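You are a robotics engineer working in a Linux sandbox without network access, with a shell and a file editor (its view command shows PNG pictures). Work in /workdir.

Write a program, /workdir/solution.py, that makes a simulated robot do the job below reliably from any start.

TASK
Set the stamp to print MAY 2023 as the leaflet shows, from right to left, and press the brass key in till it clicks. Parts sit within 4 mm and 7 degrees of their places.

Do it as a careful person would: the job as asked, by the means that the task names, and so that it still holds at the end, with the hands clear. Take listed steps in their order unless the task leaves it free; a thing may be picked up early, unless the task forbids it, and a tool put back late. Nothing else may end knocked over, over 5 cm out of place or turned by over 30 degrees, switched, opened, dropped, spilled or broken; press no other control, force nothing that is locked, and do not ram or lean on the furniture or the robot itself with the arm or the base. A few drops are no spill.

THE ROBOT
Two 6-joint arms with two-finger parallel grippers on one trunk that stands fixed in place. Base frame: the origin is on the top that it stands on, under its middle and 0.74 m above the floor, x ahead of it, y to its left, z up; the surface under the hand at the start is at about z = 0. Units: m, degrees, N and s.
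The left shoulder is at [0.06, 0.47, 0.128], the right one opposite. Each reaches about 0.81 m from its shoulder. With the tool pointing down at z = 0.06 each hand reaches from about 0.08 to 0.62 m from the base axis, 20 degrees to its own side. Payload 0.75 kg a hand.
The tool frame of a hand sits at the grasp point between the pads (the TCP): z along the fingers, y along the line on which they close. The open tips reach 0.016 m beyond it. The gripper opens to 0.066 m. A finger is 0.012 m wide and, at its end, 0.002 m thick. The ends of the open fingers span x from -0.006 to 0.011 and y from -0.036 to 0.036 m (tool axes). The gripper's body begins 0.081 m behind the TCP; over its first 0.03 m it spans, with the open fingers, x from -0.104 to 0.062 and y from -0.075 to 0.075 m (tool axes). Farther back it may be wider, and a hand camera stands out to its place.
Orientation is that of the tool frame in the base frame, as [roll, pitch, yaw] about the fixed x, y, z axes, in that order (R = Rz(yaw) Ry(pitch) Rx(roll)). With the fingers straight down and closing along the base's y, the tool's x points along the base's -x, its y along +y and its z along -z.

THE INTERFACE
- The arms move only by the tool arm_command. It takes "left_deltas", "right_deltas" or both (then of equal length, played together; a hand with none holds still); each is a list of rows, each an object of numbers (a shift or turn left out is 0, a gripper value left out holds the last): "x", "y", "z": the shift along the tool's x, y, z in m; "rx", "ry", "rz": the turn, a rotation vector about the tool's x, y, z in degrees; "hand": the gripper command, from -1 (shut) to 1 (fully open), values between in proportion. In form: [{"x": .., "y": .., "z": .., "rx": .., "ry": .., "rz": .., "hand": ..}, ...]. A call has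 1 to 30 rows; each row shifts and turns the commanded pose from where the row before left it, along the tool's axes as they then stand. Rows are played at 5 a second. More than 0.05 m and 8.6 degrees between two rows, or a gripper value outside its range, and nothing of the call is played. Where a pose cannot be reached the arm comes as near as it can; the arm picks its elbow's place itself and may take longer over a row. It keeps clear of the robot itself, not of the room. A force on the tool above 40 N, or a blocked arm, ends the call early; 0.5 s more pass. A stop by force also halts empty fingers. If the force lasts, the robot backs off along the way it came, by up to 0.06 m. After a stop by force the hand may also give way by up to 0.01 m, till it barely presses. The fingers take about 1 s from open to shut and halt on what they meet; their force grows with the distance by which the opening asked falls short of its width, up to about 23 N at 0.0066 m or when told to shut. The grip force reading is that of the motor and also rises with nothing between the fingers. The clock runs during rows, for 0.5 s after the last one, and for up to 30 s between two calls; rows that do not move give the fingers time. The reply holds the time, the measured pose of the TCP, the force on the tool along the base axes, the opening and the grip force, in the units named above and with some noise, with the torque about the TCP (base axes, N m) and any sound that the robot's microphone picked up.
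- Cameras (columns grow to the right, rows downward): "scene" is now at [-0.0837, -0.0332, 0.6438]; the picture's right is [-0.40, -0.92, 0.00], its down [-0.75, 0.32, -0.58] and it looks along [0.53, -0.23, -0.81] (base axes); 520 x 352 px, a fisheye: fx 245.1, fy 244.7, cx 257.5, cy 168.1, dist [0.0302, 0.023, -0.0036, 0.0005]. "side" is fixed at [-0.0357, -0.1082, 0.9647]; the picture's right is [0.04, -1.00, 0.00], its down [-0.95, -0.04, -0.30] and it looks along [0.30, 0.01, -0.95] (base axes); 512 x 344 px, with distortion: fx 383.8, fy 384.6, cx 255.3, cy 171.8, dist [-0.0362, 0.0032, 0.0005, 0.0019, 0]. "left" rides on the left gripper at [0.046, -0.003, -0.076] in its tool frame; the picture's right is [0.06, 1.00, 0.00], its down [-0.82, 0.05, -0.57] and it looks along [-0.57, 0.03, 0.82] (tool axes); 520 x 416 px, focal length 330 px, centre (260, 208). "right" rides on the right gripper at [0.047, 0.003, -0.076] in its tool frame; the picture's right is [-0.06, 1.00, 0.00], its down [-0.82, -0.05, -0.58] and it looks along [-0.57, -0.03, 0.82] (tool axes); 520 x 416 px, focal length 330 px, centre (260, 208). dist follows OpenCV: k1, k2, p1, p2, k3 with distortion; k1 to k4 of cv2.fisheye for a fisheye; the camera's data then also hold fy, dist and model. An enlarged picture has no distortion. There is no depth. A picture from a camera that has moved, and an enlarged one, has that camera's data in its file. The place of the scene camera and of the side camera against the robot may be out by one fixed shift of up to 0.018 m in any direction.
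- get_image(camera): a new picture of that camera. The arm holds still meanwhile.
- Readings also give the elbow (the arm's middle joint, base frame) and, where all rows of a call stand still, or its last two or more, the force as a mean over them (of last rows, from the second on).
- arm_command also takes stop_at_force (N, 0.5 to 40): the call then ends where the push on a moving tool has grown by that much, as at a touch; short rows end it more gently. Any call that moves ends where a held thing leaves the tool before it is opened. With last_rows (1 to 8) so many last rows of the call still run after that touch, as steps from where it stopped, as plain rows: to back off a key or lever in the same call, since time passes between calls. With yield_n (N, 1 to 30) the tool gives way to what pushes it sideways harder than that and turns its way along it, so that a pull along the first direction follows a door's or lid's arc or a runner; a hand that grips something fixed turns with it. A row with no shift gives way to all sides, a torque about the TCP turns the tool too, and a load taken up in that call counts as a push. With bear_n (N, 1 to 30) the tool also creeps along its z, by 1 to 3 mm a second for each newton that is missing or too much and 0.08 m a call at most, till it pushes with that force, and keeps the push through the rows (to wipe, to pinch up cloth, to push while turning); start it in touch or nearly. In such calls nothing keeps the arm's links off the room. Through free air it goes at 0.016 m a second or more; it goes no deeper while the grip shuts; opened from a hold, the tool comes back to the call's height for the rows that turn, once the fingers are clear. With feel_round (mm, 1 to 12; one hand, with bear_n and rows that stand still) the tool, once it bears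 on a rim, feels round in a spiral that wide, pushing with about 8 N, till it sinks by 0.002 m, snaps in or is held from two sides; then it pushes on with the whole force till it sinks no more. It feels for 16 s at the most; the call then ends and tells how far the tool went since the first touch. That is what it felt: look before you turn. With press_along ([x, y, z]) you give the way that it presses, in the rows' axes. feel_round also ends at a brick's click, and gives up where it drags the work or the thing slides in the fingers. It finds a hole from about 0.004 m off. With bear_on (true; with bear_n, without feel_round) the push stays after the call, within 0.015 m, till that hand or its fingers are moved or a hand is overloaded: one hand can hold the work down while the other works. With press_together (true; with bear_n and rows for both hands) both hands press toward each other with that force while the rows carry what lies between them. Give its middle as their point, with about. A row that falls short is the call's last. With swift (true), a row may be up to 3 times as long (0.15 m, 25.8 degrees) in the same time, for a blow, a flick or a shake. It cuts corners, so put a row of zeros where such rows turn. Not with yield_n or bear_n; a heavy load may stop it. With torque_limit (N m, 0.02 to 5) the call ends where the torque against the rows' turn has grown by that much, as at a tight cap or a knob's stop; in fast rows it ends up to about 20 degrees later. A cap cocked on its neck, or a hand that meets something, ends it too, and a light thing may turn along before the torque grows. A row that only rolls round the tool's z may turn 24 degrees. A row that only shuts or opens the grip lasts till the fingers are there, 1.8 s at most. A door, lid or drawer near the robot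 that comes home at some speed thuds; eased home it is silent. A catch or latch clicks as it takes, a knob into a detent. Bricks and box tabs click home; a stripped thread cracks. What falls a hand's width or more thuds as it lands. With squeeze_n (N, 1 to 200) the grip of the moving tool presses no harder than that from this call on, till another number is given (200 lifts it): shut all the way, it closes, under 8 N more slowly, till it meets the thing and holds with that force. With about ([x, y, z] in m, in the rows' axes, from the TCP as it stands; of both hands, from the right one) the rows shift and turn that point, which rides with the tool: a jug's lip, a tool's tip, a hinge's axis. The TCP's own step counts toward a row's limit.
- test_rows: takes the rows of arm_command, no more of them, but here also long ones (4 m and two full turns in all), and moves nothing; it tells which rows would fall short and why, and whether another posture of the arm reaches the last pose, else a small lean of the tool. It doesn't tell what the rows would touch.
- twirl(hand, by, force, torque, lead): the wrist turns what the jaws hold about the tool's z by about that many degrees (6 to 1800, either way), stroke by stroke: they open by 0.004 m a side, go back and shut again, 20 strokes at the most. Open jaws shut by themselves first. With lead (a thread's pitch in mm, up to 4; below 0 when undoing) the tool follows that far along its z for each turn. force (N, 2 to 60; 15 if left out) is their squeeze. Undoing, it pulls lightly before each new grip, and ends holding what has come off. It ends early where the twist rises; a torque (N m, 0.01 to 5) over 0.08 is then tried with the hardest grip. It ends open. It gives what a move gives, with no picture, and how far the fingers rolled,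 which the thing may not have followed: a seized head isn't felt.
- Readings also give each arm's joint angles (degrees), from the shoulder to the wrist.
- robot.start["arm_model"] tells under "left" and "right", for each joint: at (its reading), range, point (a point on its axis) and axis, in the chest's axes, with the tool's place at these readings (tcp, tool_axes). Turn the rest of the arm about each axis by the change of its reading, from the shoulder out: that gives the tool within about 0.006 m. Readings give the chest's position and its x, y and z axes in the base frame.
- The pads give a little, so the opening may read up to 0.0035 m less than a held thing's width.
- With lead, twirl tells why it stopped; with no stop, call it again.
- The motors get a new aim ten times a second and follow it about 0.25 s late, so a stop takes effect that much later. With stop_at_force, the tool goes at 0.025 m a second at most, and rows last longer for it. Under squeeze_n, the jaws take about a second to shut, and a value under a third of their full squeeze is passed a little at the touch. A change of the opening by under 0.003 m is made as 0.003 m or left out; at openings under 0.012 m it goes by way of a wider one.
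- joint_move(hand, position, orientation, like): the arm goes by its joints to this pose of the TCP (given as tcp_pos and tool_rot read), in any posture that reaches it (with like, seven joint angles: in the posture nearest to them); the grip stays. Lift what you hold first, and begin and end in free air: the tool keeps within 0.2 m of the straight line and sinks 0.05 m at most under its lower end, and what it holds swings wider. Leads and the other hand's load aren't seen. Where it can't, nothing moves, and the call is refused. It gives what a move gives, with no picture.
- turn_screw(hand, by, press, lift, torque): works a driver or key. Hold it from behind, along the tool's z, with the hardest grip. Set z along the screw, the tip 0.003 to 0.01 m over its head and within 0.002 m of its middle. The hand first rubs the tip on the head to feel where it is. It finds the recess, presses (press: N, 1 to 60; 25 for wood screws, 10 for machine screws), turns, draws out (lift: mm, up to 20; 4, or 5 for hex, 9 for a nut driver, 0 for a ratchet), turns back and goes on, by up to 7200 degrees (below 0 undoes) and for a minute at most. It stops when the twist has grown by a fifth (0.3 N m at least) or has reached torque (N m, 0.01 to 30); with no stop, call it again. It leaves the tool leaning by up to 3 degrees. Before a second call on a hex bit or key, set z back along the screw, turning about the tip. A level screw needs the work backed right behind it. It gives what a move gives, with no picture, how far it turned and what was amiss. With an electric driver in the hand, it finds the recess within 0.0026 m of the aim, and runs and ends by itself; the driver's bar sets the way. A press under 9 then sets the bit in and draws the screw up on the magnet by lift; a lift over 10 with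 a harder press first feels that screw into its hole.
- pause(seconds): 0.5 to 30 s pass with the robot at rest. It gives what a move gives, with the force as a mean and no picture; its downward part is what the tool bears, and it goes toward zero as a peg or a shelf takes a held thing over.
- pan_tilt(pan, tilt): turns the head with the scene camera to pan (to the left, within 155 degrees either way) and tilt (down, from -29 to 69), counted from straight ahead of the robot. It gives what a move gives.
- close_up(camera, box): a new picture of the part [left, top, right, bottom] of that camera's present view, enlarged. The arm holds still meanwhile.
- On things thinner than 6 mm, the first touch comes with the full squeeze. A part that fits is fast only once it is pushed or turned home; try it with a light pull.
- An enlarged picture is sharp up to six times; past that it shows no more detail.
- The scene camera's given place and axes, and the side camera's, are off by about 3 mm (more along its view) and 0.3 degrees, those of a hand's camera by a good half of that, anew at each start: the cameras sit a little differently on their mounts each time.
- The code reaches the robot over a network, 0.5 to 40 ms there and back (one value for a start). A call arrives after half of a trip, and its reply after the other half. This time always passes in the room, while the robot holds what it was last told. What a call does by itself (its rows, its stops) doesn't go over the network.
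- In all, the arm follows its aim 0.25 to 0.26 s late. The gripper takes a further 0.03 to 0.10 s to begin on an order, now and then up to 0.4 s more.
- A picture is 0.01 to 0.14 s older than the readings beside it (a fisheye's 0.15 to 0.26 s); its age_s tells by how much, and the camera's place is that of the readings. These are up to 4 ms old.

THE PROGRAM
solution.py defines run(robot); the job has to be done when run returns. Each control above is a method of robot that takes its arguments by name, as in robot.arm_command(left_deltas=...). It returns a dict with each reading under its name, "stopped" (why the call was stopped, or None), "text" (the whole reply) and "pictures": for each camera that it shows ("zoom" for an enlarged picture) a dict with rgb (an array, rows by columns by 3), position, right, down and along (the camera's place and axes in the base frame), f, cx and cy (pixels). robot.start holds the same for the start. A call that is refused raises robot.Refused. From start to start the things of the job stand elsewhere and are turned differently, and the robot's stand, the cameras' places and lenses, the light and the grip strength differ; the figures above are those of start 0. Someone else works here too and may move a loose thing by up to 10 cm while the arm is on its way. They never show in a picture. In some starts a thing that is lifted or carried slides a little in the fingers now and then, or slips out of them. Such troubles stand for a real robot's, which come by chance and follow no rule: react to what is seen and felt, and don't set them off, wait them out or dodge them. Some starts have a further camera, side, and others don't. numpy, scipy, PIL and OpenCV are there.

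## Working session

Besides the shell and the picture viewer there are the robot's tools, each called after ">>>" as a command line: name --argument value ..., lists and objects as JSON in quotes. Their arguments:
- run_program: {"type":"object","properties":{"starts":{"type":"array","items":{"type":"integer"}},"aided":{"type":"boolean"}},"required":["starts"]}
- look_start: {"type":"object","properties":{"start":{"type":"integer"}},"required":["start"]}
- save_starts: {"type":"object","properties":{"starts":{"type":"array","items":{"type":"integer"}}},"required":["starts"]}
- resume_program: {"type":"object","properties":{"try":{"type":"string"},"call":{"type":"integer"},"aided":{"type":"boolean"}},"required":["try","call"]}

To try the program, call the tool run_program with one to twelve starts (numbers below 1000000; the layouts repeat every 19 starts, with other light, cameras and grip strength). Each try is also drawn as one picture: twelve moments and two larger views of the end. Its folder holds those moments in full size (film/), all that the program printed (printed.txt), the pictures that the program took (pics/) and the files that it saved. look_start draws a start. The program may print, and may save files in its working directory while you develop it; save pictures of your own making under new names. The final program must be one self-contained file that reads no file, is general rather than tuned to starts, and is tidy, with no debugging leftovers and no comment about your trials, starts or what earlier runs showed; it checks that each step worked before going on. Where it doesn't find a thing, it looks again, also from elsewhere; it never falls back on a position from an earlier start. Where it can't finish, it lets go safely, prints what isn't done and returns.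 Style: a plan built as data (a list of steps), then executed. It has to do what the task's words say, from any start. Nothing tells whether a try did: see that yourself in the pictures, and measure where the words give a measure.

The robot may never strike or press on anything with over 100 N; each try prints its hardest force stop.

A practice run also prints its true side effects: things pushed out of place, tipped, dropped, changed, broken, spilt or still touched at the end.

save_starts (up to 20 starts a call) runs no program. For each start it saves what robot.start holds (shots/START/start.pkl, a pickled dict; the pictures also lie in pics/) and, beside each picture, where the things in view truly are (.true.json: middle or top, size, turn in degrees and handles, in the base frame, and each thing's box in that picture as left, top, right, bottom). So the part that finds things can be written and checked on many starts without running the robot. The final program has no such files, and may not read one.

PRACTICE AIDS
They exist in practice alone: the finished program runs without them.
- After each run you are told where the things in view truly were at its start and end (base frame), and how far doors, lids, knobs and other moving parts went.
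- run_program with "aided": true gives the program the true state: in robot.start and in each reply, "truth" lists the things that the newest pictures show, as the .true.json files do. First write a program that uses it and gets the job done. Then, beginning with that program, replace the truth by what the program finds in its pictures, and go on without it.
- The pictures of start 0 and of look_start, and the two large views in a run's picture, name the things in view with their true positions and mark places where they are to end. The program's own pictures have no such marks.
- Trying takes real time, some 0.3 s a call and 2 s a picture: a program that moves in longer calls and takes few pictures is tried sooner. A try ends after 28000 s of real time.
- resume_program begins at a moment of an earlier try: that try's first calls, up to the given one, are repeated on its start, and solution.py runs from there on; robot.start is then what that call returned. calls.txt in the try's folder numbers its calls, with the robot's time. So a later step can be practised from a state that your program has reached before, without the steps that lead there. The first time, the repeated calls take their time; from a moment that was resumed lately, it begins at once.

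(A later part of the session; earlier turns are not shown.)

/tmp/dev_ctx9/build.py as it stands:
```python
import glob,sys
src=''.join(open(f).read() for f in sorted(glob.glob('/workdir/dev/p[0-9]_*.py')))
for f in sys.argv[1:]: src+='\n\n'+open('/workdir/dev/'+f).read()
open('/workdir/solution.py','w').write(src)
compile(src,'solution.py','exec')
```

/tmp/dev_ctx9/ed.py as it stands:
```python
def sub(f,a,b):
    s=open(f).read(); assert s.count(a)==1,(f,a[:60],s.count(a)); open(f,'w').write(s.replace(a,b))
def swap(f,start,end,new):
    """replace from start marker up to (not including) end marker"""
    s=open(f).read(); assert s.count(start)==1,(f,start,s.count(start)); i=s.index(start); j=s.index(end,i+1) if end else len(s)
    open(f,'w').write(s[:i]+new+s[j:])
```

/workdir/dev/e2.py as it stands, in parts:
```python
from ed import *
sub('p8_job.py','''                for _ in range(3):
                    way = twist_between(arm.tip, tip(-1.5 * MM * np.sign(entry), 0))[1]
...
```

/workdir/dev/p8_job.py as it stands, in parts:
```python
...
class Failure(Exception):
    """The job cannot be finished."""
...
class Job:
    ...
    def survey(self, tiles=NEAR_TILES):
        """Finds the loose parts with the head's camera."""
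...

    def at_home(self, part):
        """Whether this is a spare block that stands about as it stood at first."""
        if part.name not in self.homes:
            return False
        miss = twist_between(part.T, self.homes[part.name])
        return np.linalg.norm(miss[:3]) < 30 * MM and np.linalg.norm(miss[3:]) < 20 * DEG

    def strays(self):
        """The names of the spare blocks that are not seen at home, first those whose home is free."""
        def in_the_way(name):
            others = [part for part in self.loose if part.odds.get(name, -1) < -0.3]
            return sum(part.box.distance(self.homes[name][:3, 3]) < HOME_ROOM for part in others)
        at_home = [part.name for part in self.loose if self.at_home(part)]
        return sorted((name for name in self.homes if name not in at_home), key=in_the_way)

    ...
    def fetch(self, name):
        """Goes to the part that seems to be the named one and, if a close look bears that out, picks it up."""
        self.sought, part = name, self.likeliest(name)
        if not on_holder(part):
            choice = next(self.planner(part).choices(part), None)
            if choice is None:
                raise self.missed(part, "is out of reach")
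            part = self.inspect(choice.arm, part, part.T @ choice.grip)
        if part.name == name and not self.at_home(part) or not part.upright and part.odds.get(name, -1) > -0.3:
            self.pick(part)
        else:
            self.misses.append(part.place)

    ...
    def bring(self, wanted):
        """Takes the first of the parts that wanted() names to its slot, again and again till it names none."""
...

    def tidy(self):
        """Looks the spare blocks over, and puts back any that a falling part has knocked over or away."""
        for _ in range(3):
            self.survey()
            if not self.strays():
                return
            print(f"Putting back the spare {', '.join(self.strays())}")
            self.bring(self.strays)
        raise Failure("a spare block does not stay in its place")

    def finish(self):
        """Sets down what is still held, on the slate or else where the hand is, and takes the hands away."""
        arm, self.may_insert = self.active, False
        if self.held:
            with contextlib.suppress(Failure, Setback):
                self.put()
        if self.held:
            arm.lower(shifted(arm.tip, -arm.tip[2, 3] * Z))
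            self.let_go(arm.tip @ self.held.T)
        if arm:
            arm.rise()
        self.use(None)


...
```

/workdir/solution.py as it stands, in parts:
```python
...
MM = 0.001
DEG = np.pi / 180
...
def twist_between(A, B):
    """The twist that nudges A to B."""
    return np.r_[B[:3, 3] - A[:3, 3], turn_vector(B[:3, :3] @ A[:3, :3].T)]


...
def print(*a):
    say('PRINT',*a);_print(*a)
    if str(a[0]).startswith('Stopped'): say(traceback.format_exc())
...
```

>>> run_program --starts '[1998,1996,1999,0,11]' --aided true

```text
start 1998: the program ran to its end; ended at 898 s after 765 calls; force stops 0; side effects: none; picture: runs/054_start1998/film.png
truly, at the start (base frame, m): letter m block middle [0.202, -0.08, 0.013], turned 156.0 degrees; letter a block middle [0.424, 0.168, 0.027], turned 141.0 degrees; letter y block middle [0.432, 0.001, 0.027], turned -129.0 degrees; blank spacer middle [0.408, -0.11, 0.025], turned -17.0 degrees; figure two block middle [0.319, -0.323, 0.013], turned -123.0 degrees; figure zero block middle [0.379, 0.01, 0.027], turned -17.0 degrees; figure two block middle [0.379, -0.047, 0.027], turned 81.0 degrees; figure three block middle [0.465, -0.193, 0.01], turned -70.0 degrees; locking key middle [0.222, -0.205, 0.021], turned 154.0 degrees; type holder middle [0.3, -0.025, 0.03], turned -90.0 degrees; typesetting slate middle [0.33, -0.025, 0.011], turned -90.0 degrees; letter u block middle [0.27, 0.21, 0.027], turned -87.0 degrees; figure four block middle [0.33, 0.21, 0.027], turned -92.0 degrees; letter j block middle [0.39, -0.205, 0.027], turned -89.0 degrees; letter n block middle [0.33, -0.205, 0.027], turned -91.0 degrees; stamp leaflet middle [0.597, -0.035, 0.133], turned -92.0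 degrees
truly, at the end (base frame, m): letter m block middle [0.3, -0.081, 0.047], turned -90.0 degrees; letter a block middle [0.3, -0.062, 0.047], turned -90.0 degrees; letter y block middle [0.3, -0.045, 0.047], turned -90.0 degrees; blank spacer middle [0.3, -0.032, 0.045], turned -90.0 degrees; figure two block middle [0.3, 0.007, 0.047], turned -90.0 degrees; figure zero block middle [0.3, -0.007, 0.047], turned -90.0 degrees; figure two block middle [0.3, -0.021, 0.047], turned -90.0 degrees; figure three block middle [0.3, 0.02, 0.047], turned -90.0 degrees; locking key middle [0.3, 0.034, 0.045], turned 90.0 degrees; letter u block middle [0.299, 0.21, 0.027], turned -88.0 degrees; figure four block middle [0.33, 0.21, 0.027], turned -92.0 degrees; letter n block middle [0.358, -0.205, 0.027], turned -91.0 degrees; red ink pad lid middle [0.175, 0.647, 0.008], turned -73.0 degrees; letter j block middle [0.39, -0.205, 0.027], turned -89.0 degrees; ink pad block middle [0.26, 0.722, 0.013], turned -90.0 degrees; blue ink pad lid middle [0.175, 0.722, 0.008], turned -88.0 degrees
The key does not click; turning it over
the right arm was stopped: stopped in row 7 (right hand): the held thing left the tool; the commanded pose is now the measured one; looking again
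The stamp is set to MAY 2023 and locked.
sim 898 calls 765 real 1747 cpu 125 MB 393

start 1996: the program ran to its end; ended at 671 s after 588 calls; force stops 0; side effects: none; picture: runs/054_start1996/film.png
truly, at the start (base frame, m): letter m block middle [0.329, 0.049, 0.027], turned -128.0 degrees; letter a block middle [0.158, -0.142, 0.027], turned -30.0 degrees; letter y block middle [0.121, -0.17, 0.027], turned 22.0 degrees; blank spacer middle [0.315, 0.152, 0.025], turned -7.0 degrees; figure two block middle [0.219, 0.122, 0.027], turned -84.0 degrees; figure zero block middle [0.082, 0.061, 0.007], turned 40.0 degrees; figure two block middle [0.248, 0.066, 0.027], turned 158.0 degrees; figure three block middle [0.284, 0.123, 0.027], turned 69.0 degrees; locking key middle [0.259, -0.312, 0.01], turned -86.0 degrees; stamp leaflet middle [0.458, -0.037, 0.133], turned -89.0 degrees; type holder middle [0.2, -0.025, 0.03], turned -90.0 degrees; letter j block middle [0.29, -0.205, 0.027], turned -89.0 degrees; letter n block middle [0.23, -0.205, 0.027], turned -91.0 degrees; typesetting slate middle [0.23, -0.025, 0.011], turned -90.0 degrees; figure four block middle [0.23, 0.21, 0.027], turned -92.0 degrees; letter u block middle [0.17, 0.21, 0.027], turned -87.0 degrees
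truly, at the end (base frame, m): letter m block middle [0.2, -0.081, 0.047], turned -90.0 degrees; letter a block middle [0.2, -0.062, 0.047], turned -90.0 degrees; letter y block middle [0.2, -0.045, 0.047], turned -90.0 degrees; blank spacer middle [0.2, -0.032, 0.045], turned 90.0 degrees; figure two block middle [0.2, -0.021, 0.047], turned -90.0 degrees; figure zero block middle [0.2, -0.007, 0.047], turned -90.0 degrees; figure two block middle [0.2, 0.007, 0.047], turned -90.0 degrees; figure three block middle [0.2, 0.021, 0.047], turned -90.0 degrees; locking key middle [0.2, 0.035, 0.045], turned -90.0 degrees; letter n block middle [0.258, -0.207, 0.027], turned -83.0 degrees; letter j block middle [0.29, -0.205, 0.027], turned -89.0 degrees; figure four block middle [0.23, 0.21, 0.027], turned -92.0 degrees; letter u block middle [0.197, 0.212, 0.027], turned -79.0 degrees; cloth middle [0.336, 0.725, 0.019], its own corners [[0.415, 0.715, 0.001], [0.371, 0.634, 0.003], [0.228, 0.659, 0.022], [0.36, 0.782, 0.003]], 23% lying open; red ink pad lid middle [0.075, 0.647, 0.008], turned -73.0 degrees; ink pad block middle [0.16, 0.722, 0.013], turned -90.0 degrees
The stamp is set to MAY 2023 and locked.
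sim 670 calls 588 real 1296 cpu 100 MB 388

start 1999: the program ran to its end; ended at 1009 s after 873 calls; force stops 0; side effects: none; picture: runs/054_start1999/film.png
truly, at the start (base frame, m): letter m block middle [0.096, -0.048, 0.027], turned 137.0 degrees; letter a block middle [0.282, -0.141, 0.027], turned 53.0 degrees; letter y block middle [0.225, -0.264, 0.027], turned -57.0 degrees; blank spacer middle [0.083, -0.095, 0.025], turned -136.0 degrees; figure two block middle [0.254, -0.09, 0.027], turned -176.0 degrees; figure zero block middle [0.251, -0.016, 0.027], turned 24.0 degrees; figure two block middle [0.274, 0.029, 0.027], turned 8.0 degrees; figure three block middle [0.215, 0.016, 0.027], turned -46.0 degrees; locking key middle [0.308, -0.191, 0.011], turned -10.0 degrees; cloth middle [0.286, 0.725, 0.019], its own corners [[0.366, 0.715, 0.001], [0.322, 0.634, 0.003], [0.178, 0.659, 0.022], [0.311, 0.782, 0.003]], 23% lying open; letter j block middle [0.24, -0.205, 0.027], turned -89.0 degrees; letter n block middle [0.18, -0.205, 0.027], turned -91.0 degrees; figure four block middle [0.18, 0.21, 0.027], turned -92.0 degrees; stamp leaflet middle [0.452, -0.059, 0.133], turned -93.0 degrees; letter u block middle [0.12, 0.21, 0.027], turned -88.0 degrees; ink pad block middle [0.11, 0.722, 0.013], turned -90.0 degrees
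truly, at the end (base frame, m): letter m block middle [0.151, -0.082, 0.047], turned -90.0 degrees; letter a block middle [0.151, -0.062, 0.047], turned -90.0 degrees; letter y block middle [0.151, -0.045, 0.047], turned -90.0 degrees; blank spacer middle [0.151, -0.033, 0.045], turned 90.0 degrees; figure two block middle [0.151, -0.021, 0.047], turned -90.0 degrees; figure zero block middle [0.151, -0.007, 0.047], turned 90.0 degrees; figure two block middle [0.151, 0.007, 0.047], turned -90.0 degrees; figure three block middle [0.151, 0.02, 0.047], turned -90.0 degrees; locking key middle [0.15, 0.034, 0.045], turned -90.0 degrees; letter j block middle [0.24, -0.205, 0.027], turned -89.0 degrees; figure four block middle [0.18, 0.21, 0.027], turned -92.0 degrees; letter n block middle [0.179, -0.204, 0.027], turned -90.0 degrees; letter u block middle [0.12, 0.211, 0.027], turned -90.0 degrees; cloth middle [0.286, 0.725, 0.019], its own corners [[0.366, 0.715, 0.001], [0.322, 0.634, 0.003], [0.178, 0.659, 0.022], [0.311, 0.782, 0.003]], 23% lying open; red ink pad lid middle [0.025, 0.647, 0.008], turned -73.0 degrees; ink pad block middle [0.11, 0.722, 0.013], turned -90.0 degrees
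the Y is not where it was; looking again
The key does not click; turning it over
Putting back the spare U
Putting back the spare N
The stamp is set to MAY 2023 and locked.
sim 1009 calls 873 real 1826 cpu 146 MB 393

start 0: the program ran to its end; ended at 1077 s after 872 calls; force stops 0; side effects: none; picture: runs/054_start0/film.png
truly, at the start (base frame, m): letter m block middle [0.233, 0.006, 0.027], turned -63.0 degrees; letter a block middle [0.369, 0.053, 0.027], turned 33.0 degrees; letter y block middle [0.253, -0.071, 0.027], turned 169.0 degrees; blank spacer middle [0.456, -0.035, 0.005], turned -33.0 degrees; figure two block middle [0.428, 0.118, 0.027], turned -134.0 degrees; figure zero block middle [0.279, -0.386, 0.013], turned -94.0 degrees; figure two block middle [0.186, 0.097, 0.013], turned 53.0 degrees; figure three block middle [0.391, -0.068, 0.027], turned 161.0 degrees; locking key middle [0.451, -0.21, 0.007], turned -179.0 degrees; figure four block middle [0.33, 0.16, 0.027], turned -92.0 degrees; letter n block middle [0.33, -0.255, 0.027], turned -91.0 degrees; letter j block middle [0.39, -0.255, 0.027], turned -89.0 degrees; letter u block middle [0.27, 0.16, 0.027], turned -88.0 degrees; type holder middle [0.3, -0.075, 0.03], turned -90.0 degrees; typesetting slate middle [0.33, -0.075, 0.011], turned -90.0 degrees; stamp leaflet middle [0.605, -0.064, 0.133], turned -89.0 degrees
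truly, at the end (base frame, m): letter m block middle [0.299, -0.131, 0.047], turned -90.0 degrees; letter a block middle [0.299, -0.112, 0.047], turned -90.0 degrees; letter y block middle [0.299, -0.095, 0.047], turned -90.0 degrees; blank spacer middle [0.299, -0.082, 0.045], turned 90.0 degrees; figure two block middle [0.3, -0.043, 0.047], turned -90.0 degrees; figure zero block middle [0.299, -0.057, 0.047], turned 90.0 degrees; figure two block middle [0.3, -0.071, 0.047], turned -90.0 degrees; figure three block middle [0.3, -0.03, 0.047], turned -90.0 degrees; locking key middle [0.3, -0.015, 0.045], turned 90.0 degrees; red ink pad lid middle [0.175, 0.597, 0.008], turned -73.0 degrees; letter n block middle [0.358, -0.255, 0.027], turned -91.0 degrees; letter j block middle [0.39, -0.255, 0.027], turned -89.0 degrees; ink pad block middle [0.26, 0.672, 0.013], turned -90.0 degrees; blue ink pad lid middle [0.175, 0.672, 0.008], turned -88.0 degrees; letter u block middle [0.271, 0.16, 0.027], turned -91.0 degrees; figure four block middle [0.33, 0.16, 0.027], turned -92.0 degrees
the M is not where it was; looking again
The key does not click; turning it over
Putting back the spare U
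Putting back the spare U
Putting back the spare U
Putting back the spare U
TIDY FAILED a spare block does not stay in its place
The stamp is set to MAY 2023 and locked.
sim 1077 calls 872 real 2093 cpu 174 MB 391

start 11: the program ran to its end; ended at 771 s after 624 calls; force stops 0; side effects: none; picture: runs/054_start11/film.png
truly, at the start (base frame, m): letter m block middle [0.194, 0.037, 0.027], turned 107.0 degrees; letter a block middle [0.136, -0.21, 0.013], turned 151.0 degrees; letter y block middle [0.154, -0.044, 0.013], turned 65.0 degrees; blank spacer middle [0.401, 0.13, 0.011], turned 83.0 degrees; figure two block middle [0.127, -0.104, 0.007], turned -78.0 degrees; figure zero block middle [0.354, -0.338, 0.027], turned -177.0 degrees; figure two block middle [0.386, -0.07, 0.027], turned 15.0 degrees; figure three block middle [0.358, -0.119, 0.027], turned 152.0 degrees; locking key middle [0.157, -0.315, 0.007], turned -177.0 degrees; type holder middle [0.25, -0.075, 0.03], turned -90.0 degrees; typesetting slate middle [0.28, -0.075, 0.011], turned -90.0 degrees; figure four block middle [0.28, 0.16, 0.027], turned -92.0 degrees; letter u block middle [0.22, 0.16, 0.027], turned -88.0 degrees; letter j block middle [0.34, -0.255, 0.027], turned -89.0 degrees; letter n block middle [0.28, -0.255, 0.027], turned -91.0 degrees; stamp leaflet middle [0.557, -0.103, 0.133], turned -91.0 degrees
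truly, at the end (base frame, m): letter m block middle [0.25, -0.132, 0.047], turned -90.0 degrees; letter a block middle [0.251, -0.112, 0.047], turned -90.0 degrees; letter y block middle [0.25, -0.095, 0.047], turned -90.0 degrees; figure two block middle [0.25, -0.043, 0.047], turned -90.0 degrees; figure zero block middle [0.25, -0.057, 0.047], turned -90.0 degrees; figure two block middle [0.25, -0.071, 0.047], turned -90.0 degrees; figure three block middle [0.25, -0.03, 0.047], turned -90.0 degrees; locking key middle [0.25, -0.016, 0.045], turned -90.0 degrees; letter n block middle [0.308, -0.256, 0.027], turned -92.0 degrees; letter j block middle [0.34, -0.255, 0.027], turned -89.0 degrees; red ink pad lid middle [0.125, 0.597, 0.008], turned -73.0 degrees; ink pad block middle [0.21, 0.672, 0.013], turned -90.0 degrees; cloth middle [0.386, 0.675, 0.019], its own corners [[0.466, 0.665, 0.001], [0.422, 0.584, 0.003], [0.278, 0.609, 0.022], [0.411, 0.732, 0.003]], 23% lying open; figure four block middle [0.28, 0.16, 0.027], turned -92.0 degrees; letter u block middle [0.25, 0.161, 0.027], turned -76.0 degrees; blue ink pad lid middle [0.125, 0.672, 0.008], turned -88.0 degrees
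the M is not where it was; looking again
The stamp is set to MAY 2023 and locked.
sim 771 calls 624 real 1497 cpu 119 MB 389
```

```bash
cd /workdir/runs/054_start0; n=$(grep -n "HEARD arm_command snap" dbg.txt | head -1 | cut -d: -f1); tail -n +$n dbg.txt | grep -vE "shut|lower|locate|settle" | cut -c1-210 | head -70
```

```text
[896s #735] HEARD arm_command snap
[896s #735]   bear [ 0.3  0.6 -1.   0.3 -0.2  0. ] F [2.  4.4 9. ]
[905s #747] survey 4(30,236|0.75) N(30,-180|1.03) U(-30,235|1.21) J(90,-180|0.81)
[920s #752] inspect left U -> U 1.12 up [-0.  0.  1.] [-30.  235.6  26.4] moved [0.  0.3 0. ] {} ERR [0.  0.6 0. ] tilt 0 yaw -88.0
[933s #764]   held U 0.74>1.00 slid [-0.   0.1 -0.4 -0.1] at [-29.7 235.5 107.8] lean 0 ERR [ 0.3 -0.5  0.4] tilt 0 yaw -88.0
[936s #766] DROPPED U
[939s #775] survey U(-0,235|1.16) N(30,-180|1.11) 4(30,236|0.73) J(89,-180|0.81)
[939s #775] PRINT Putting back the spare U
[954s #779] inspect left U -> U 1.04 up [ 0. -0.  1.] [ -0.3 235.4  26.4] moved [-0.2  0.3  0. ] {} ERR [-0.3  0.4  0. ] tilt 0 yaw -87.0
[958s #788] survey U(-0,235|1.11) N(30,-180|1.05) 4(30,236|0.72) J(90,-180|0.79)
[958s #788] TIDY OK
[972s #792] inspect right N -> N 1.24 up [ 0. -0.  1.] [  30.  -180.1   26.4] moved [-0.   0.2  0. ] {} ERR [-0.  -0.1 -0. ] tilt 0 yaw -91.0
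[984s #804]   held N 0.87>0.83 slid [-0.   0.  -0.4 -0.7] at [  29.8 -179.8  108.2] lean 0 ERR [-0.2  0.2 -0.2] tilt 1 yaw -91.0
[988s #806] DROPPED N
[991s #815] survey U(-0,235|1.14) N(58,-180|1.10) 4(30,236|0.74) J(89,-180|0.80)
[991s #815] PRINT Putting back the spare U
[1008s #819] inspect left U -> U 1.03 up [0. 0. 1.] [ -0.2 235.3  26.4] moved [-0.1  0.2  0. ] {} ERR [-0.2  0.3  0. ] tilt 0 yaw -87.0
[1012s #828] survey U(0,235|1.15) N(58,-180|1.17) 4(30,236|0.74) J(89,-180|0.77)
[1012s #828] PRINT Putting back the spare U
[1027s #832] inspect left U -> U 1.23 up [-0. -0.  1.] [ -0.2 235.6  26.4] moved [-0.2  0.5  0. ] {} ERR [-0.2  0.6  0. ] tilt 0 yaw -87.0
[1031s #841] survey U(-0,235|1.13) N(58,-180|1.19) 4(30,236|0.75) J(90,-180|0.75)
[1031s #841] PRINT Putting back the spare U
[1045s #845] inspect left U -> U 1.27 up [-0.  0.  1.] [  0.2 235.9  26.4] moved [0.2 0.9 0. ] {} ERR [0.2 0.9 0. ] tilt 0 yaw -87.0
[1058s #857]   held U 0.80>0.58 slid [ 0.  -0.1  0.1  0.5] at [  0.  236.5 116.7] lean 0 ERR [0.  0.5 0.3] tilt 1 yaw -89.0
[1063s #862]   held U 0.58>0.79 slid [-0.  -0.2 -0.  -0.1] at [-30.  235.4  52.2] lean -1 ERR [ 0.  -0.6 -0.2] tilt 0 yaw -90.0
[1073s #870] PRINT TIDY FAILED a spare block does not stay in its place
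[1077s #872] PRINT The stamp is set to MAY 2023 and locked.
[1077s #872] PRINT sim 1077 calls 872 real 2093 cpu 174 MB 391
```

```bash
cd /workdir/dev && python3 - <<'E'
from ed import *
f='p8_job.py'
swap(f,'    def at_home(self, part):','    def strays(self):','''    def at_home(self, part, leeway):
        """Whether this is a spare block that stands as it stood at first, to within so many mm and degrees."""
        if part.name not in self.homes:
            return False
        miss = twist_between(part.T, self.homes[part.name])
        return max(np.linalg.norm(miss[:3]) / MM, np.linalg.norm(miss[3:]) / DEG) < leeway

''')
sub(f,'for part in self.loose if self.at_home(part)]','for part in self.loose if self.at_home(part, 22)]')
sub(f,'and not self.at_home(part) or','and not self.at_home(part, 15) or')
swap(f,'    def tidy(self):','    def finish(self):','''    def tidy(self):
        """Looks the spare blocks over, and puts back any that a falling part has knocked over or away."""
        self.survey()
        for _ in range(3):
            if self.strays():
                print(f"Putting back the spare {', '.join(self.strays())}")
                self.bring(self.strays)
                self.survey()
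        if self.strays():
            raise Failure("a spare block does not stay in its place")

''')
E
python3 build.py; awk 'length($0)>125' /workdir/solution.py; diff /workdir/final_v4.py /workdir/solution.py; cp /workdir/solution.py /workdir/final_v5.py; md5sum /workdir/solution.py
```

```text
5c5,6
< channel in one grip, is set down on the slate and gripped anew. PLAN, at the end, lists the steps.
---
> channel in one grip, is set down on the slate and gripped anew. A spare block that gets knocked over is stood up
> again. PLAN, at the end, lists the steps.
1259a1261
> HOME_ROOM = 20 * MM     # the room round its middle that a spare block needs to be put back
1322c1324,1325
<     A part goes into the slot only from standing upright, where its character can be read.
---
>     A part goes into the channel only from standing upright, where its character can be read. A slot on the slate is
>     one more place to set the part down, from which nothing is left to do.
1338a1342,1345
>         left_to_do = np.full((len(places),) + RESTS.shape[:2], np.inf)      # by place, face up and yaw
>         if not on_holder(slot) and all(box.distance(slot.place) > HOME_ROOM for box in obstacles + taken):
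>             places[0, :2] = slot.place[:2]
>             left_to_do[0].flat[(RESTS[..., :3, :3] * slot.T[:3, :3]).sum((2, 3)).argmax()] = 0
1347c1354
<         self.values = np.full(self.rests.shape[:3], np.inf)       # by place, face up and yaw
---
>         self.values = left_to_do
1352c1359
<             self.values = (reach + take[:, None, :, None]).min((0, -1))
---
>             self.values = np.minimum((reach + take[:, None, :, None]).min((0, -1)), left_to_do)
1472a1480,1481
>         self.homes = {}         # by name, how the spare blocks stood at first
>         self.sought = None      # the name of the part that is being fetched
1554a1564,1582
>     def find_parts(self):
>         self.survey()
>         self.homes = {part.name: part.T for part in self.loose if part.name not in ROW and part.upright and part.score > 0.6}
> 
>     def at_home(self, part, leeway):
>         """Whether this is a spare block that stands as it stood at first, to within so many mm and degrees."""
>         if part.name not in self.homes:
>             return False
>         miss = twist_between(part.T, self.homes[part.name])
>         return max(np.linalg.norm(miss[:3]) / MM, np.linalg.norm(miss[3:]) / DEG) < leeway
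> 
>     def strays(self):
>         """The names of the spare blocks that are not seen at home, first those whose home is free."""
>         def in_the_way(name):
>             others = [part for part in self.loose if part.odds.get(name, -1) < -0.3]
>             return sum(part.box.distance(self.homes[name][:3, 3]) < HOME_ROOM for part in others)
>         at_home = [part.name for part in self.loose if self.at_home(part, 22)]
>         return sorted((name for name in self.homes if name not in at_home), key=in_the_way)
> 
1639c1667
<         """Plans the way of a part to its slot: the next place of the row or, for the key, the channel's left end."""
---
>         """Plans a part's way to its slot: the row's next place, the channel's left end for the key, or a spare's home."""
1641c1669
<         slot = Part(part.name, pose([0, y, FLOOR + part.size[2] / 2]))
---
>         slot = Part(part.name, self.homes.get(self.sought, pose([0, y, FLOOR + part.size[2] / 2])))
1647c1675
<         part = self.likeliest(name)
---
>         self.sought, part = name, self.likeliest(name)
1653c1681
<         if part.name == name or not part.upright and part.odds.get(name, -1) > -0.3:
---
>         if part.name == name and not self.at_home(part, 15) or not part.upright and part.odds.get(name, -1) > -0.3:
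1770c1798
<         self.may_insert = False
---
>         self.may_insert, self.robot.sounds = False, ""
1833,1834c1861,1862
<     def fill_row(self, count):
<         """Brings one part after another into the row until this many stand there."""
---
>     def bring(self, wanted):
>         """Takes the first of the parts that wanted() names to its slot, again and again till it names none."""
1840,1841c1868,1869
<                 if not self.held:
<                     self.fetch(ROW[len(self.placed)])
---
>                 if wanted() and not self.held:
>                     self.fetch(wanted()[0])
1843d1870
<                     self.robot.sounds = ""
1851c1878
<             if len(self.placed) == count:
---
>             if not wanted():
1853c1880,1884
<         raise Failure(f"the {ROW[len(self.placed)]} could not be set")
---
>         raise Failure(f"the {wanted()[0]} could not be set")
> 
>     def fill_row(self, count):
>         """Brings one part after another into the row until this many stand there."""
>         self.bring(lambda: ROW[len(self.placed):count])
1900a1932,1942
>     def tidy(self):
>         """Looks the spare blocks over, and puts back any that a falling part has knocked over or away."""
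>         self.survey()
>         for _ in range(3):
>             if self.strays():
>                 print(f"Putting back the spare {', '.join(self.strays())}")
>                 self.bring(self.strays)
>                 self.survey()
>         if self.strays():
>             raise Failure("a spare block does not stay in its place")
> 
1930c1972
<     ("find the parts", Job.survey),
---
>     ("find the parts", Job.find_parts),
1932a1975
>     ("leave the spare blocks as they stood", Job.tidy),
8fabf867bf70b052da87e5a845e15e17  /workdir/solution.py
```

>>> run_program --starts '[2001,2002,2003,2004,2005,2006]'

```text
start 2001: the program ran to its end; ended at 775 s after 668 calls; force stops 0; side effects: none; picture: runs/055_start2001/film.png
truly, at the start (base frame, m): letter m block middle [0.331, 0.135, 0.027], turned 30.0 degrees; letter a block middle [0.093, 0.089, 0.009], turned -4.0 degrees; letter y block middle [0.137, -0.353, 0.013], turned -100.0 degrees; blank spacer middle [0.268, 0.102, 0.025], turned -157.0 degrees; figure two block middle [0.176, 0.115, 0.027], turned -162.0 degrees; figure zero block middle [0.33, 0.053, 0.027], turned 138.0 degrees; figure two block middle [0.27, 0.207, 0.027], turned -172.0 degrees; figure three block middle [0.307, -0.094, 0.027], turned -147.0 degrees; locking key middle [0.227, -0.331, 0.007], turned 12.0 degrees; letter j block middle [0.29, -0.205, 0.027], turned -89.0 degrees; stamp leaflet middle [0.502, -0.001, 0.133], turned -89.0 degrees; letter n block middle [0.23, -0.205, 0.027], turned -91.0 degrees; typesetting slate middle [0.23, -0.025, 0.011], turned -90.0 degrees; type holder middle [0.2, -0.025, 0.03], turned -90.0 degrees; figure four block middle [0.23, 0.21, 0.027],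 turned -92.0 degrees; letter u block middle [0.17, 0.21, 0.027], turned -88.0 degrees
truly, at the end (base frame, m): letter m block middle [0.2, -0.081, 0.047], turned -90.0 degrees; letter a block middle [0.2, -0.062, 0.047], turned -90.0 degrees; letter y block middle [0.2, -0.045, 0.047], turned -90.0 degrees; blank spacer middle [0.2, -0.032, 0.045], turned 90.0 degrees; figure two block middle [0.2, -0.021, 0.047], turned -90.0 degrees; figure zero block middle [0.2, -0.007, 0.047], turned 90.0 degrees; figure two block middle [0.201, 0.007, 0.047], turned -90.0 degrees; figure three block middle [0.2, 0.02, 0.047], turned -90.0 degrees; locking key middle [0.2, 0.034, 0.045], turned 90.0 degrees; figure four block middle [0.23, 0.21, 0.027], turned -92.0 degrees; letter j block middle [0.29, -0.205, 0.027], turned -89.0 degrees; letter n block middle [0.23, -0.205, 0.027], turned -91.0 degrees; letter u block middle [0.17, 0.21, 0.027], turned -88.0 degrees; cloth middle [0.336, 0.725, 0.019], its own corners [[0.416, 0.715, 0.001], [0.372, 0.634, 0.003], [0.228, 0.659, 0.022], [0.361, 0.782, 0.003]], 23% lying open; ink pad block middle [0.16, 0.722, 0.013], turned -90.0 degrees
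The key does not click; turning it over
The stamp is set to MAY 2023 and locked.

start 2002: the program ran to its end; ended at 744 s after 623 calls; force stops 0; side effects: none; picture: runs/055_start2002/film.png
truly, at the start (base frame, m): letter m block middle [0.411, 0.152, 0.027], turned 123.0 degrees; letter a block middle [0.385, -0.103, 0.027], turned -82.0 degrees; letter y block middle [0.338, -0.16, 0.027], turned -10.0 degrees; blank spacer middle [0.297, 0.11, 0.025], turned -134.0 degrees; figure two block middle [0.18, -0.069, 0.007], turned -95.0 degrees; figure zero block middle [0.466, -0.115, 0.01], turned -61.0 degrees; figure two block middle [0.365, 0.159, 0.027], turned 159.0 degrees; figure three block middle [0.437, 0.107, 0.027], turned -28.0 degrees; locking key middle [0.185, -0.155, 0.007], turned 89.0 degrees; letter j block middle [0.39, -0.205, 0.027], turned -89.0 degrees; letter n block middle [0.33, -0.205, 0.027], turned -91.0 degrees; figure four block middle [0.33, 0.21, 0.027], turned -92.0 degrees; letter u block middle [0.27, 0.21, 0.027], turned -88.0 degrees; type holder middle [0.3, -0.025, 0.03], turned -90.0 degrees; typesetting slate middle [0.33, -0.025, 0.011], turned -90.0 degrees; stamp leaflet middle [0.597, 0.012, 0.133], turned -93.0 degrees
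truly, at the end (base frame, m): letter m block middle [0.3, -0.082, 0.047], turned -90.0 degrees; letter a block middle [0.3, -0.062, 0.047], turned -90.0 degrees; letter y block middle [0.3, -0.045, 0.047], turned -90.0 degrees; blank spacer middle [0.3, -0.033, 0.045], turned 90.0 degrees; figure two block middle [0.3, 0.007, 0.047], turned -90.0 degrees; figure zero block middle [0.3, -0.007, 0.047], turned 90.0 degrees; figure two block middle [0.3, -0.021, 0.047], turned -90.0 degrees; figure three block middle [0.3, 0.02, 0.047], turned -90.0 degrees; locking key middle [0.3, 0.034, 0.045], turned 90.0 degrees; letter u block middle [0.27, 0.21, 0.027], turned -88.0 degrees; figure four block middle [0.33, 0.21, 0.027], turned -92.0 degrees; letter n block middle [0.33, -0.205, 0.027], turned -91.0 degrees; red ink pad lid middle [0.175, 0.647, 0.008], turned -73.0 degrees; letter j block middle [0.39, -0.205, 0.027], turned -89.0 degrees; ink pad block middle [0.26, 0.722, 0.013], turned -90.0 degrees; blue ink pad lid middle [0.175, 0.722, 0.008], turned -88.0 degrees
the A is not where it was; looking again
The stamp is set to MAY 2023 and locked.

start 2003: the program ran to its end; ended at 888 s after 759 calls; force stops 0; side effects: none; picture: runs/055_start2003/film.png
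truly, at the start (base frame, m): letter m block middle [0.325, 0.046, 0.027], turned -130.0 degrees; letter a block middle [0.245, -0.14, 0.027], turned -105.0 degrees; letter y block middle [0.334, -0.063, 0.027], turned -113.0 degrees; blank spacer middle [0.326, 0.108, 0.025], turned 132.0 degrees; figure two block middle [0.132, 0.134, 0.027], turned -126.0 degrees; figure zero block middle [0.292, -0.322, 0.013], turned 144.0 degrees; figure two block middle [0.145, 0.178, 0.027], turned -80.0 degrees; figure three block middle [0.125, -0.003, 0.027], turned -44.0 degrees; locking key middle [0.328, -0.205, 0.021], turned -85.0 degrees; letter j block middle [0.29, -0.205, 0.027], turned -89.0 degrees; figure four block middle [0.23, 0.21, 0.027], turned -92.0 degrees; letter n block middle [0.23, -0.205, 0.027], turned -91.0 degrees; letter u block middle [0.17, 0.21, 0.027], turned -88.0 degrees; stamp leaflet middle [0.509, -0.038, 0.133], turned -88.0 degrees; type holder middle [0.2, -0.025, 0.03], turned -90.0 degrees; typesetting slate middle [0.23, -0.025, 0.011], turned -90.0 degrees
truly, at the end (base frame, m): letter m block middle [0.2, -0.081, 0.047], turned -90.0 degrees; letter a block middle [0.2, -0.062, 0.047], turned -90.0 degrees; letter y block middle [0.2, -0.045, 0.047], turned -90.0 degrees; blank spacer middle [0.2, -0.032, 0.045], turned 90.0 degrees; figure two block middle [0.2, 0.007, 0.047], turned -90.0 degrees; figure zero block middle [0.2, -0.007, 0.047], turned -90.0 degrees; figure two block middle [0.2, -0.021, 0.047], turned -90.0 degrees; figure three block middle [0.2, 0.02, 0.047], turned -90.0 degrees; locking key middle [0.2, 0.034, 0.045], turned 90.0 degrees; figure four block middle [0.23, 0.21, 0.027], turned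 -92.0 degrees; letter j block middle [0.29, -0.205, 0.027], turned -89.0 degrees; letter n block middle [0.23, -0.205, 0.027], turned -91.0 degrees; letter u block middle [0.17, 0.21, 0.027], turned -88.0 degrees; cloth middle [0.336, 0.725, 0.019], its own corners [[0.416, 0.715, 0.001], [0.372, 0.634, 0.003], [0.228, 0.659, 0.022], [0.361, 0.782, 0.003]], 23% lying open; red ink pad lid middle [0.075, 0.647, 0.008], turned -73.0 degrees; ink pad block middle [0.16, 0.722, 0.013], turned -90.0 degrees
the 0 is not where it was; looking again
The key does not click; turning it over
the left arm was stopped: stopped in row 4 (left hand): the held thing left the tool; the commanded pose is now the measured one; looking again
The key does not click; turning it over
The stamp is set to MAY 2023 and locked.

start 2004: the program ran to its end; ended at 716 s after 601 calls; force stops 0; side effects: none; picture: runs/055_start2004/film.png
truly, at the start (base frame, m): letter m block middle [0.146, 0.235, 0.011], turned -22.0 degrees; letter a block middle [0.381, 0.159, 0.027], turned -179.0 degrees; letter y block middle [0.144, -0.111, 0.013], turned -123.0 degrees; blank spacer middle [0.363, -0.036, 0.025], turned 127.0 degrees; figure two block middle [0.273, -0.245, 0.027], turned -167.0 degrees; figure zero block middle [0.348, -0.122, 0.027], turned 144.0 degrees; figure two block middle [0.383, 0.042, 0.027], turned 114.0 degrees; figure three block middle [0.204, 0.01, 0.027], turned -76.0 degrees; locking key middle [0.183, -0.089, 0.021], turned 157.0 degrees; letter j block middle [0.34, -0.205, 0.027], turned -89.0 degrees; letter n block middle [0.28, -0.205, 0.027], turned -91.0 degrees; type holder middle [0.25, -0.025, 0.03], turned -90.0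 degrees; typesetting slate middle [0.28, -0.025, 0.011], turned -90.0 degrees; figure four block middle [0.28, 0.21, 0.027], turned -92.0 degrees; letter u block middle [0.22, 0.21, 0.027], turned -88.0 degrees; stamp leaflet middle [0.538, -0.048, 0.133], turned -98.0 degrees
truly, at the end (base frame, m): letter m block middle [0.25, -0.082, 0.047], turned -90.0 degrees; letter a block middle [0.25, -0.062, 0.047], turned -90.0 degrees; letter y block middle [0.25, -0.045, 0.047], turned -90.0 degrees; blank spacer middle [0.25, -0.033, 0.045], turned 90.0 degrees; figure two block middle [0.25, -0.021, 0.047], turned -90.0 degrees; figure zero block middle [0.25, -0.007, 0.047], turned -90.0 degrees; figure two block middle [0.25, 0.007, 0.047], turned -90.0 degrees; figure three block middle [0.25, 0.02, 0.047], turned -90.0 degrees; locking key middle [0.25, 0.034, 0.045], turned -90.0 degrees; figure four block middle [0.28, 0.21, 0.027], turned -92.0 degrees; letter n block middle [0.28, -0.205, 0.027], turned -91.0 degrees; letter u block middle [0.22, 0.21, 0.027], turned -88.0 degrees; letter j block middle [0.34, -0.205, 0.027], turned -89.0 degrees; red ink pad lid middle [0.125, 0.647, 0.008], turned -73.0 degrees; ink pad block middle [0.21, 0.722, 0.013], turned -90.0 degrees; cloth middle [0.386, 0.725, 0.019], its own corners [[0.466, 0.715, 0.001], [0.422, 0.634, 0.003], [0.278, 0.659, 0.022], [0.411, 0.782, 0.003]], 23% lying open
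the A is not where it was; looking again
The stamp is set to MAY 2023 and locked.

start 2005: the program ran to its end; ended at 858 s after 721 calls; force stops 0; side effects: none; picture: runs/055_start2005/film.png
truly, at the start (base frame, m): letter m block middle [0.19, -0.022, 0.027], turned 39.0 degrees; letter a block middle [0.34, -0.109, 0.027], turned -128.0 degrees; letter y block middle [0.339, -0.279, 0.027], turned -58.0 degrees; blank spacer middle [0.365, 0.028, 0.025], turned 97.0 degrees; figure two block middle [0.132, -0.226, 0.01], turned -99.0 degrees; figure zero block middle [0.293, 0.04, 0.027], turned 122.0 degrees; figure two block middle [0.194, -0.067, 0.027], turned 177.0 degrees; figure three block middle [0.156, -0.279, 0.013], turned 115.0 degrees; locking key middle [0.156, -0.183, 0.007], turned -110.0 degrees; letter j block middle [0.34, -0.205, 0.027], turned -89.0 degrees; letter n block middle [0.28, -0.205, 0.027], turned -91.0 degrees; cloth middle [0.386, 0.725, 0.019], its own corners [[0.465, 0.715, 0.001], [0.421, 0.634, 0.003], [0.278, 0.659, 0.022], [0.41, 0.782, 0.003]], 23% lying open; figure four block middle [0.28, 0.21, 0.027], turned -92.0 degrees; letter u block middle [0.22, 0.21, 0.027], turned -87.0 degrees; ink pad block middle [0.21, 0.722, 0.013], turned -90.0 degrees; red ink pad lid middle [0.125, 0.647, 0.008], turned -73.0 degrees
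truly, at the end (base frame, m): letter m block middle [0.25, -0.081, 0.047], turned -90.0 degrees; letter a block middle [0.25, -0.061, 0.047], turned -90.0 degrees; letter y block middle [0.25, -0.044, 0.047], turned -90.0 degrees; blank spacer middle [0.25, -0.032, 0.045], turned 90.0 degrees; figure two block middle [0.25, 0.008, 0.047], turned -90.0 degrees; figure zero block middle [0.25, -0.006, 0.047], turned -90.0 degrees; figure two block middle [0.25, -0.02, 0.047], turned -90.0 degrees; figure three block middle [0.25, 0.021, 0.047], turned -90.0 degrees; locking key middle [0.25, 0.035, 0.045], turned 90.0 degrees; figure four block middle [0.28, 0.21, 0.027], turned -92.0 degrees; letter n block middle [0.28, -0.205, 0.027], turned -91.0 degrees; letter u block middle [0.22, 0.21, 0.027], turned -87.0 degrees; letter j block middle [0.34, -0.205, 0.027], turned -89.0 degrees; red ink pad lid middle [0.125, 0.647, 0.008], turned -73.0 degrees; ink pad block middle [0.21, 0.722, 0.013], turned -90.0 degrees; cloth middle [0.386, 0.725, 0.019], its own corners [[0.465, 0.715, 0.001], [0.421, 0.634, 0.003], [0.278, 0.659, 0.022], [0.41, 0.782, 0.003]], 23% lying open
The key does not click; turning it over
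The stamp is set to MAY 2023 and locked.

start 2006: the program ran to its end; ended at 680 s after 548 calls; force stops 0; side effects: none; picture: runs/055_start2006/film.png
truly, at the start (base frame, m): letter m block middle [0.194, 0.037, 0.027], turned 107.0 degrees; letter a block middle [0.136, -0.21, 0.013], turned 151.0 degrees; letter y block middle [0.154, -0.044, 0.013], turned 65.0 degrees; blank spacer middle [0.401, 0.13, 0.011], turned 83.0 degrees; figure two block middle [0.127, -0.104, 0.007], turned -78.0 degrees; figure zero block middle [0.354, -0.338, 0.027], turned -177.0 degrees; figure two block middle [0.386, -0.07, 0.027], turned 15.0 degrees; figure three block middle [0.358, -0.119, 0.027], turned 152.0 degrees; locking key middle [0.157, -0.315, 0.007], turned -177.0 degrees; cloth middle [0.386, 0.675, 0.019], its own corners [[0.465, 0.665, 0.001], [0.421, 0.584, 0.003], [0.278, 0.609, 0.022], [0.41, 0.732, 0.003]], 23% lying open; letter n block middle [0.28, -0.255, 0.027], turned -91.0 degrees; letter j block middle [0.34, -0.255, 0.027], turned -89.0 degrees; ink pad block middle [0.21, 0.672, 0.013], turned -90.0 degrees; red ink pad lid middle [0.125, 0.597, 0.008], turned -73.0 degrees; figure four block middle [0.28, 0.16, 0.027], turned -92.0 degrees; type holder middle [0.25, -0.075, 0.03], turned -90.0 degrees
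truly, at the end (base frame, m): letter m block middle [0.25, -0.132, 0.047], turned -90.0 degrees; letter a block middle [0.25, -0.112, 0.047], turned -90.0 degrees; letter y block middle [0.25, -0.095, 0.047], turned -90.0 degrees; blank spacer middle [0.25, -0.083, 0.045], turned -90.0 degrees; figure two block middle [0.25, -0.043, 0.047], turned -90.0 degrees; figure zero block middle [0.25, -0.057, 0.047], turned -90.0 degrees; figure two block middle [0.25, -0.071, 0.047], turned -90.0 degrees; figure three block middle [0.25, -0.03, 0.047], turned -90.0 degrees; locking key middle [0.25, -0.016, 0.045], turned 90.0 degrees; letter n block middle [0.28, -0.255, 0.027], turned -91.0 degrees; letter j block middle [0.34, -0.255, 0.027], turned -89.0 degrees; red ink pad lid middle [0.125, 0.597, 0.008], turned -73.0 degrees; ink pad block middle [0.21, 0.672, 0.013], turned -90.0 degrees; cloth middle [0.386, 0.675, 0.019], its own corners [[0.465, 0.665, 0.001], [0.421, 0.584, 0.003], [0.278, 0.609, 0.022], [0.41, 0.732, 0.003]], 23% lying open; figure four block middle [0.28, 0.16, 0.027], turned -92.0 degrees; letter u block middle [0.22, 0.16, 0.027], turned -87.0 degrees
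The stamp is set to MAY 2023 and locked.
```

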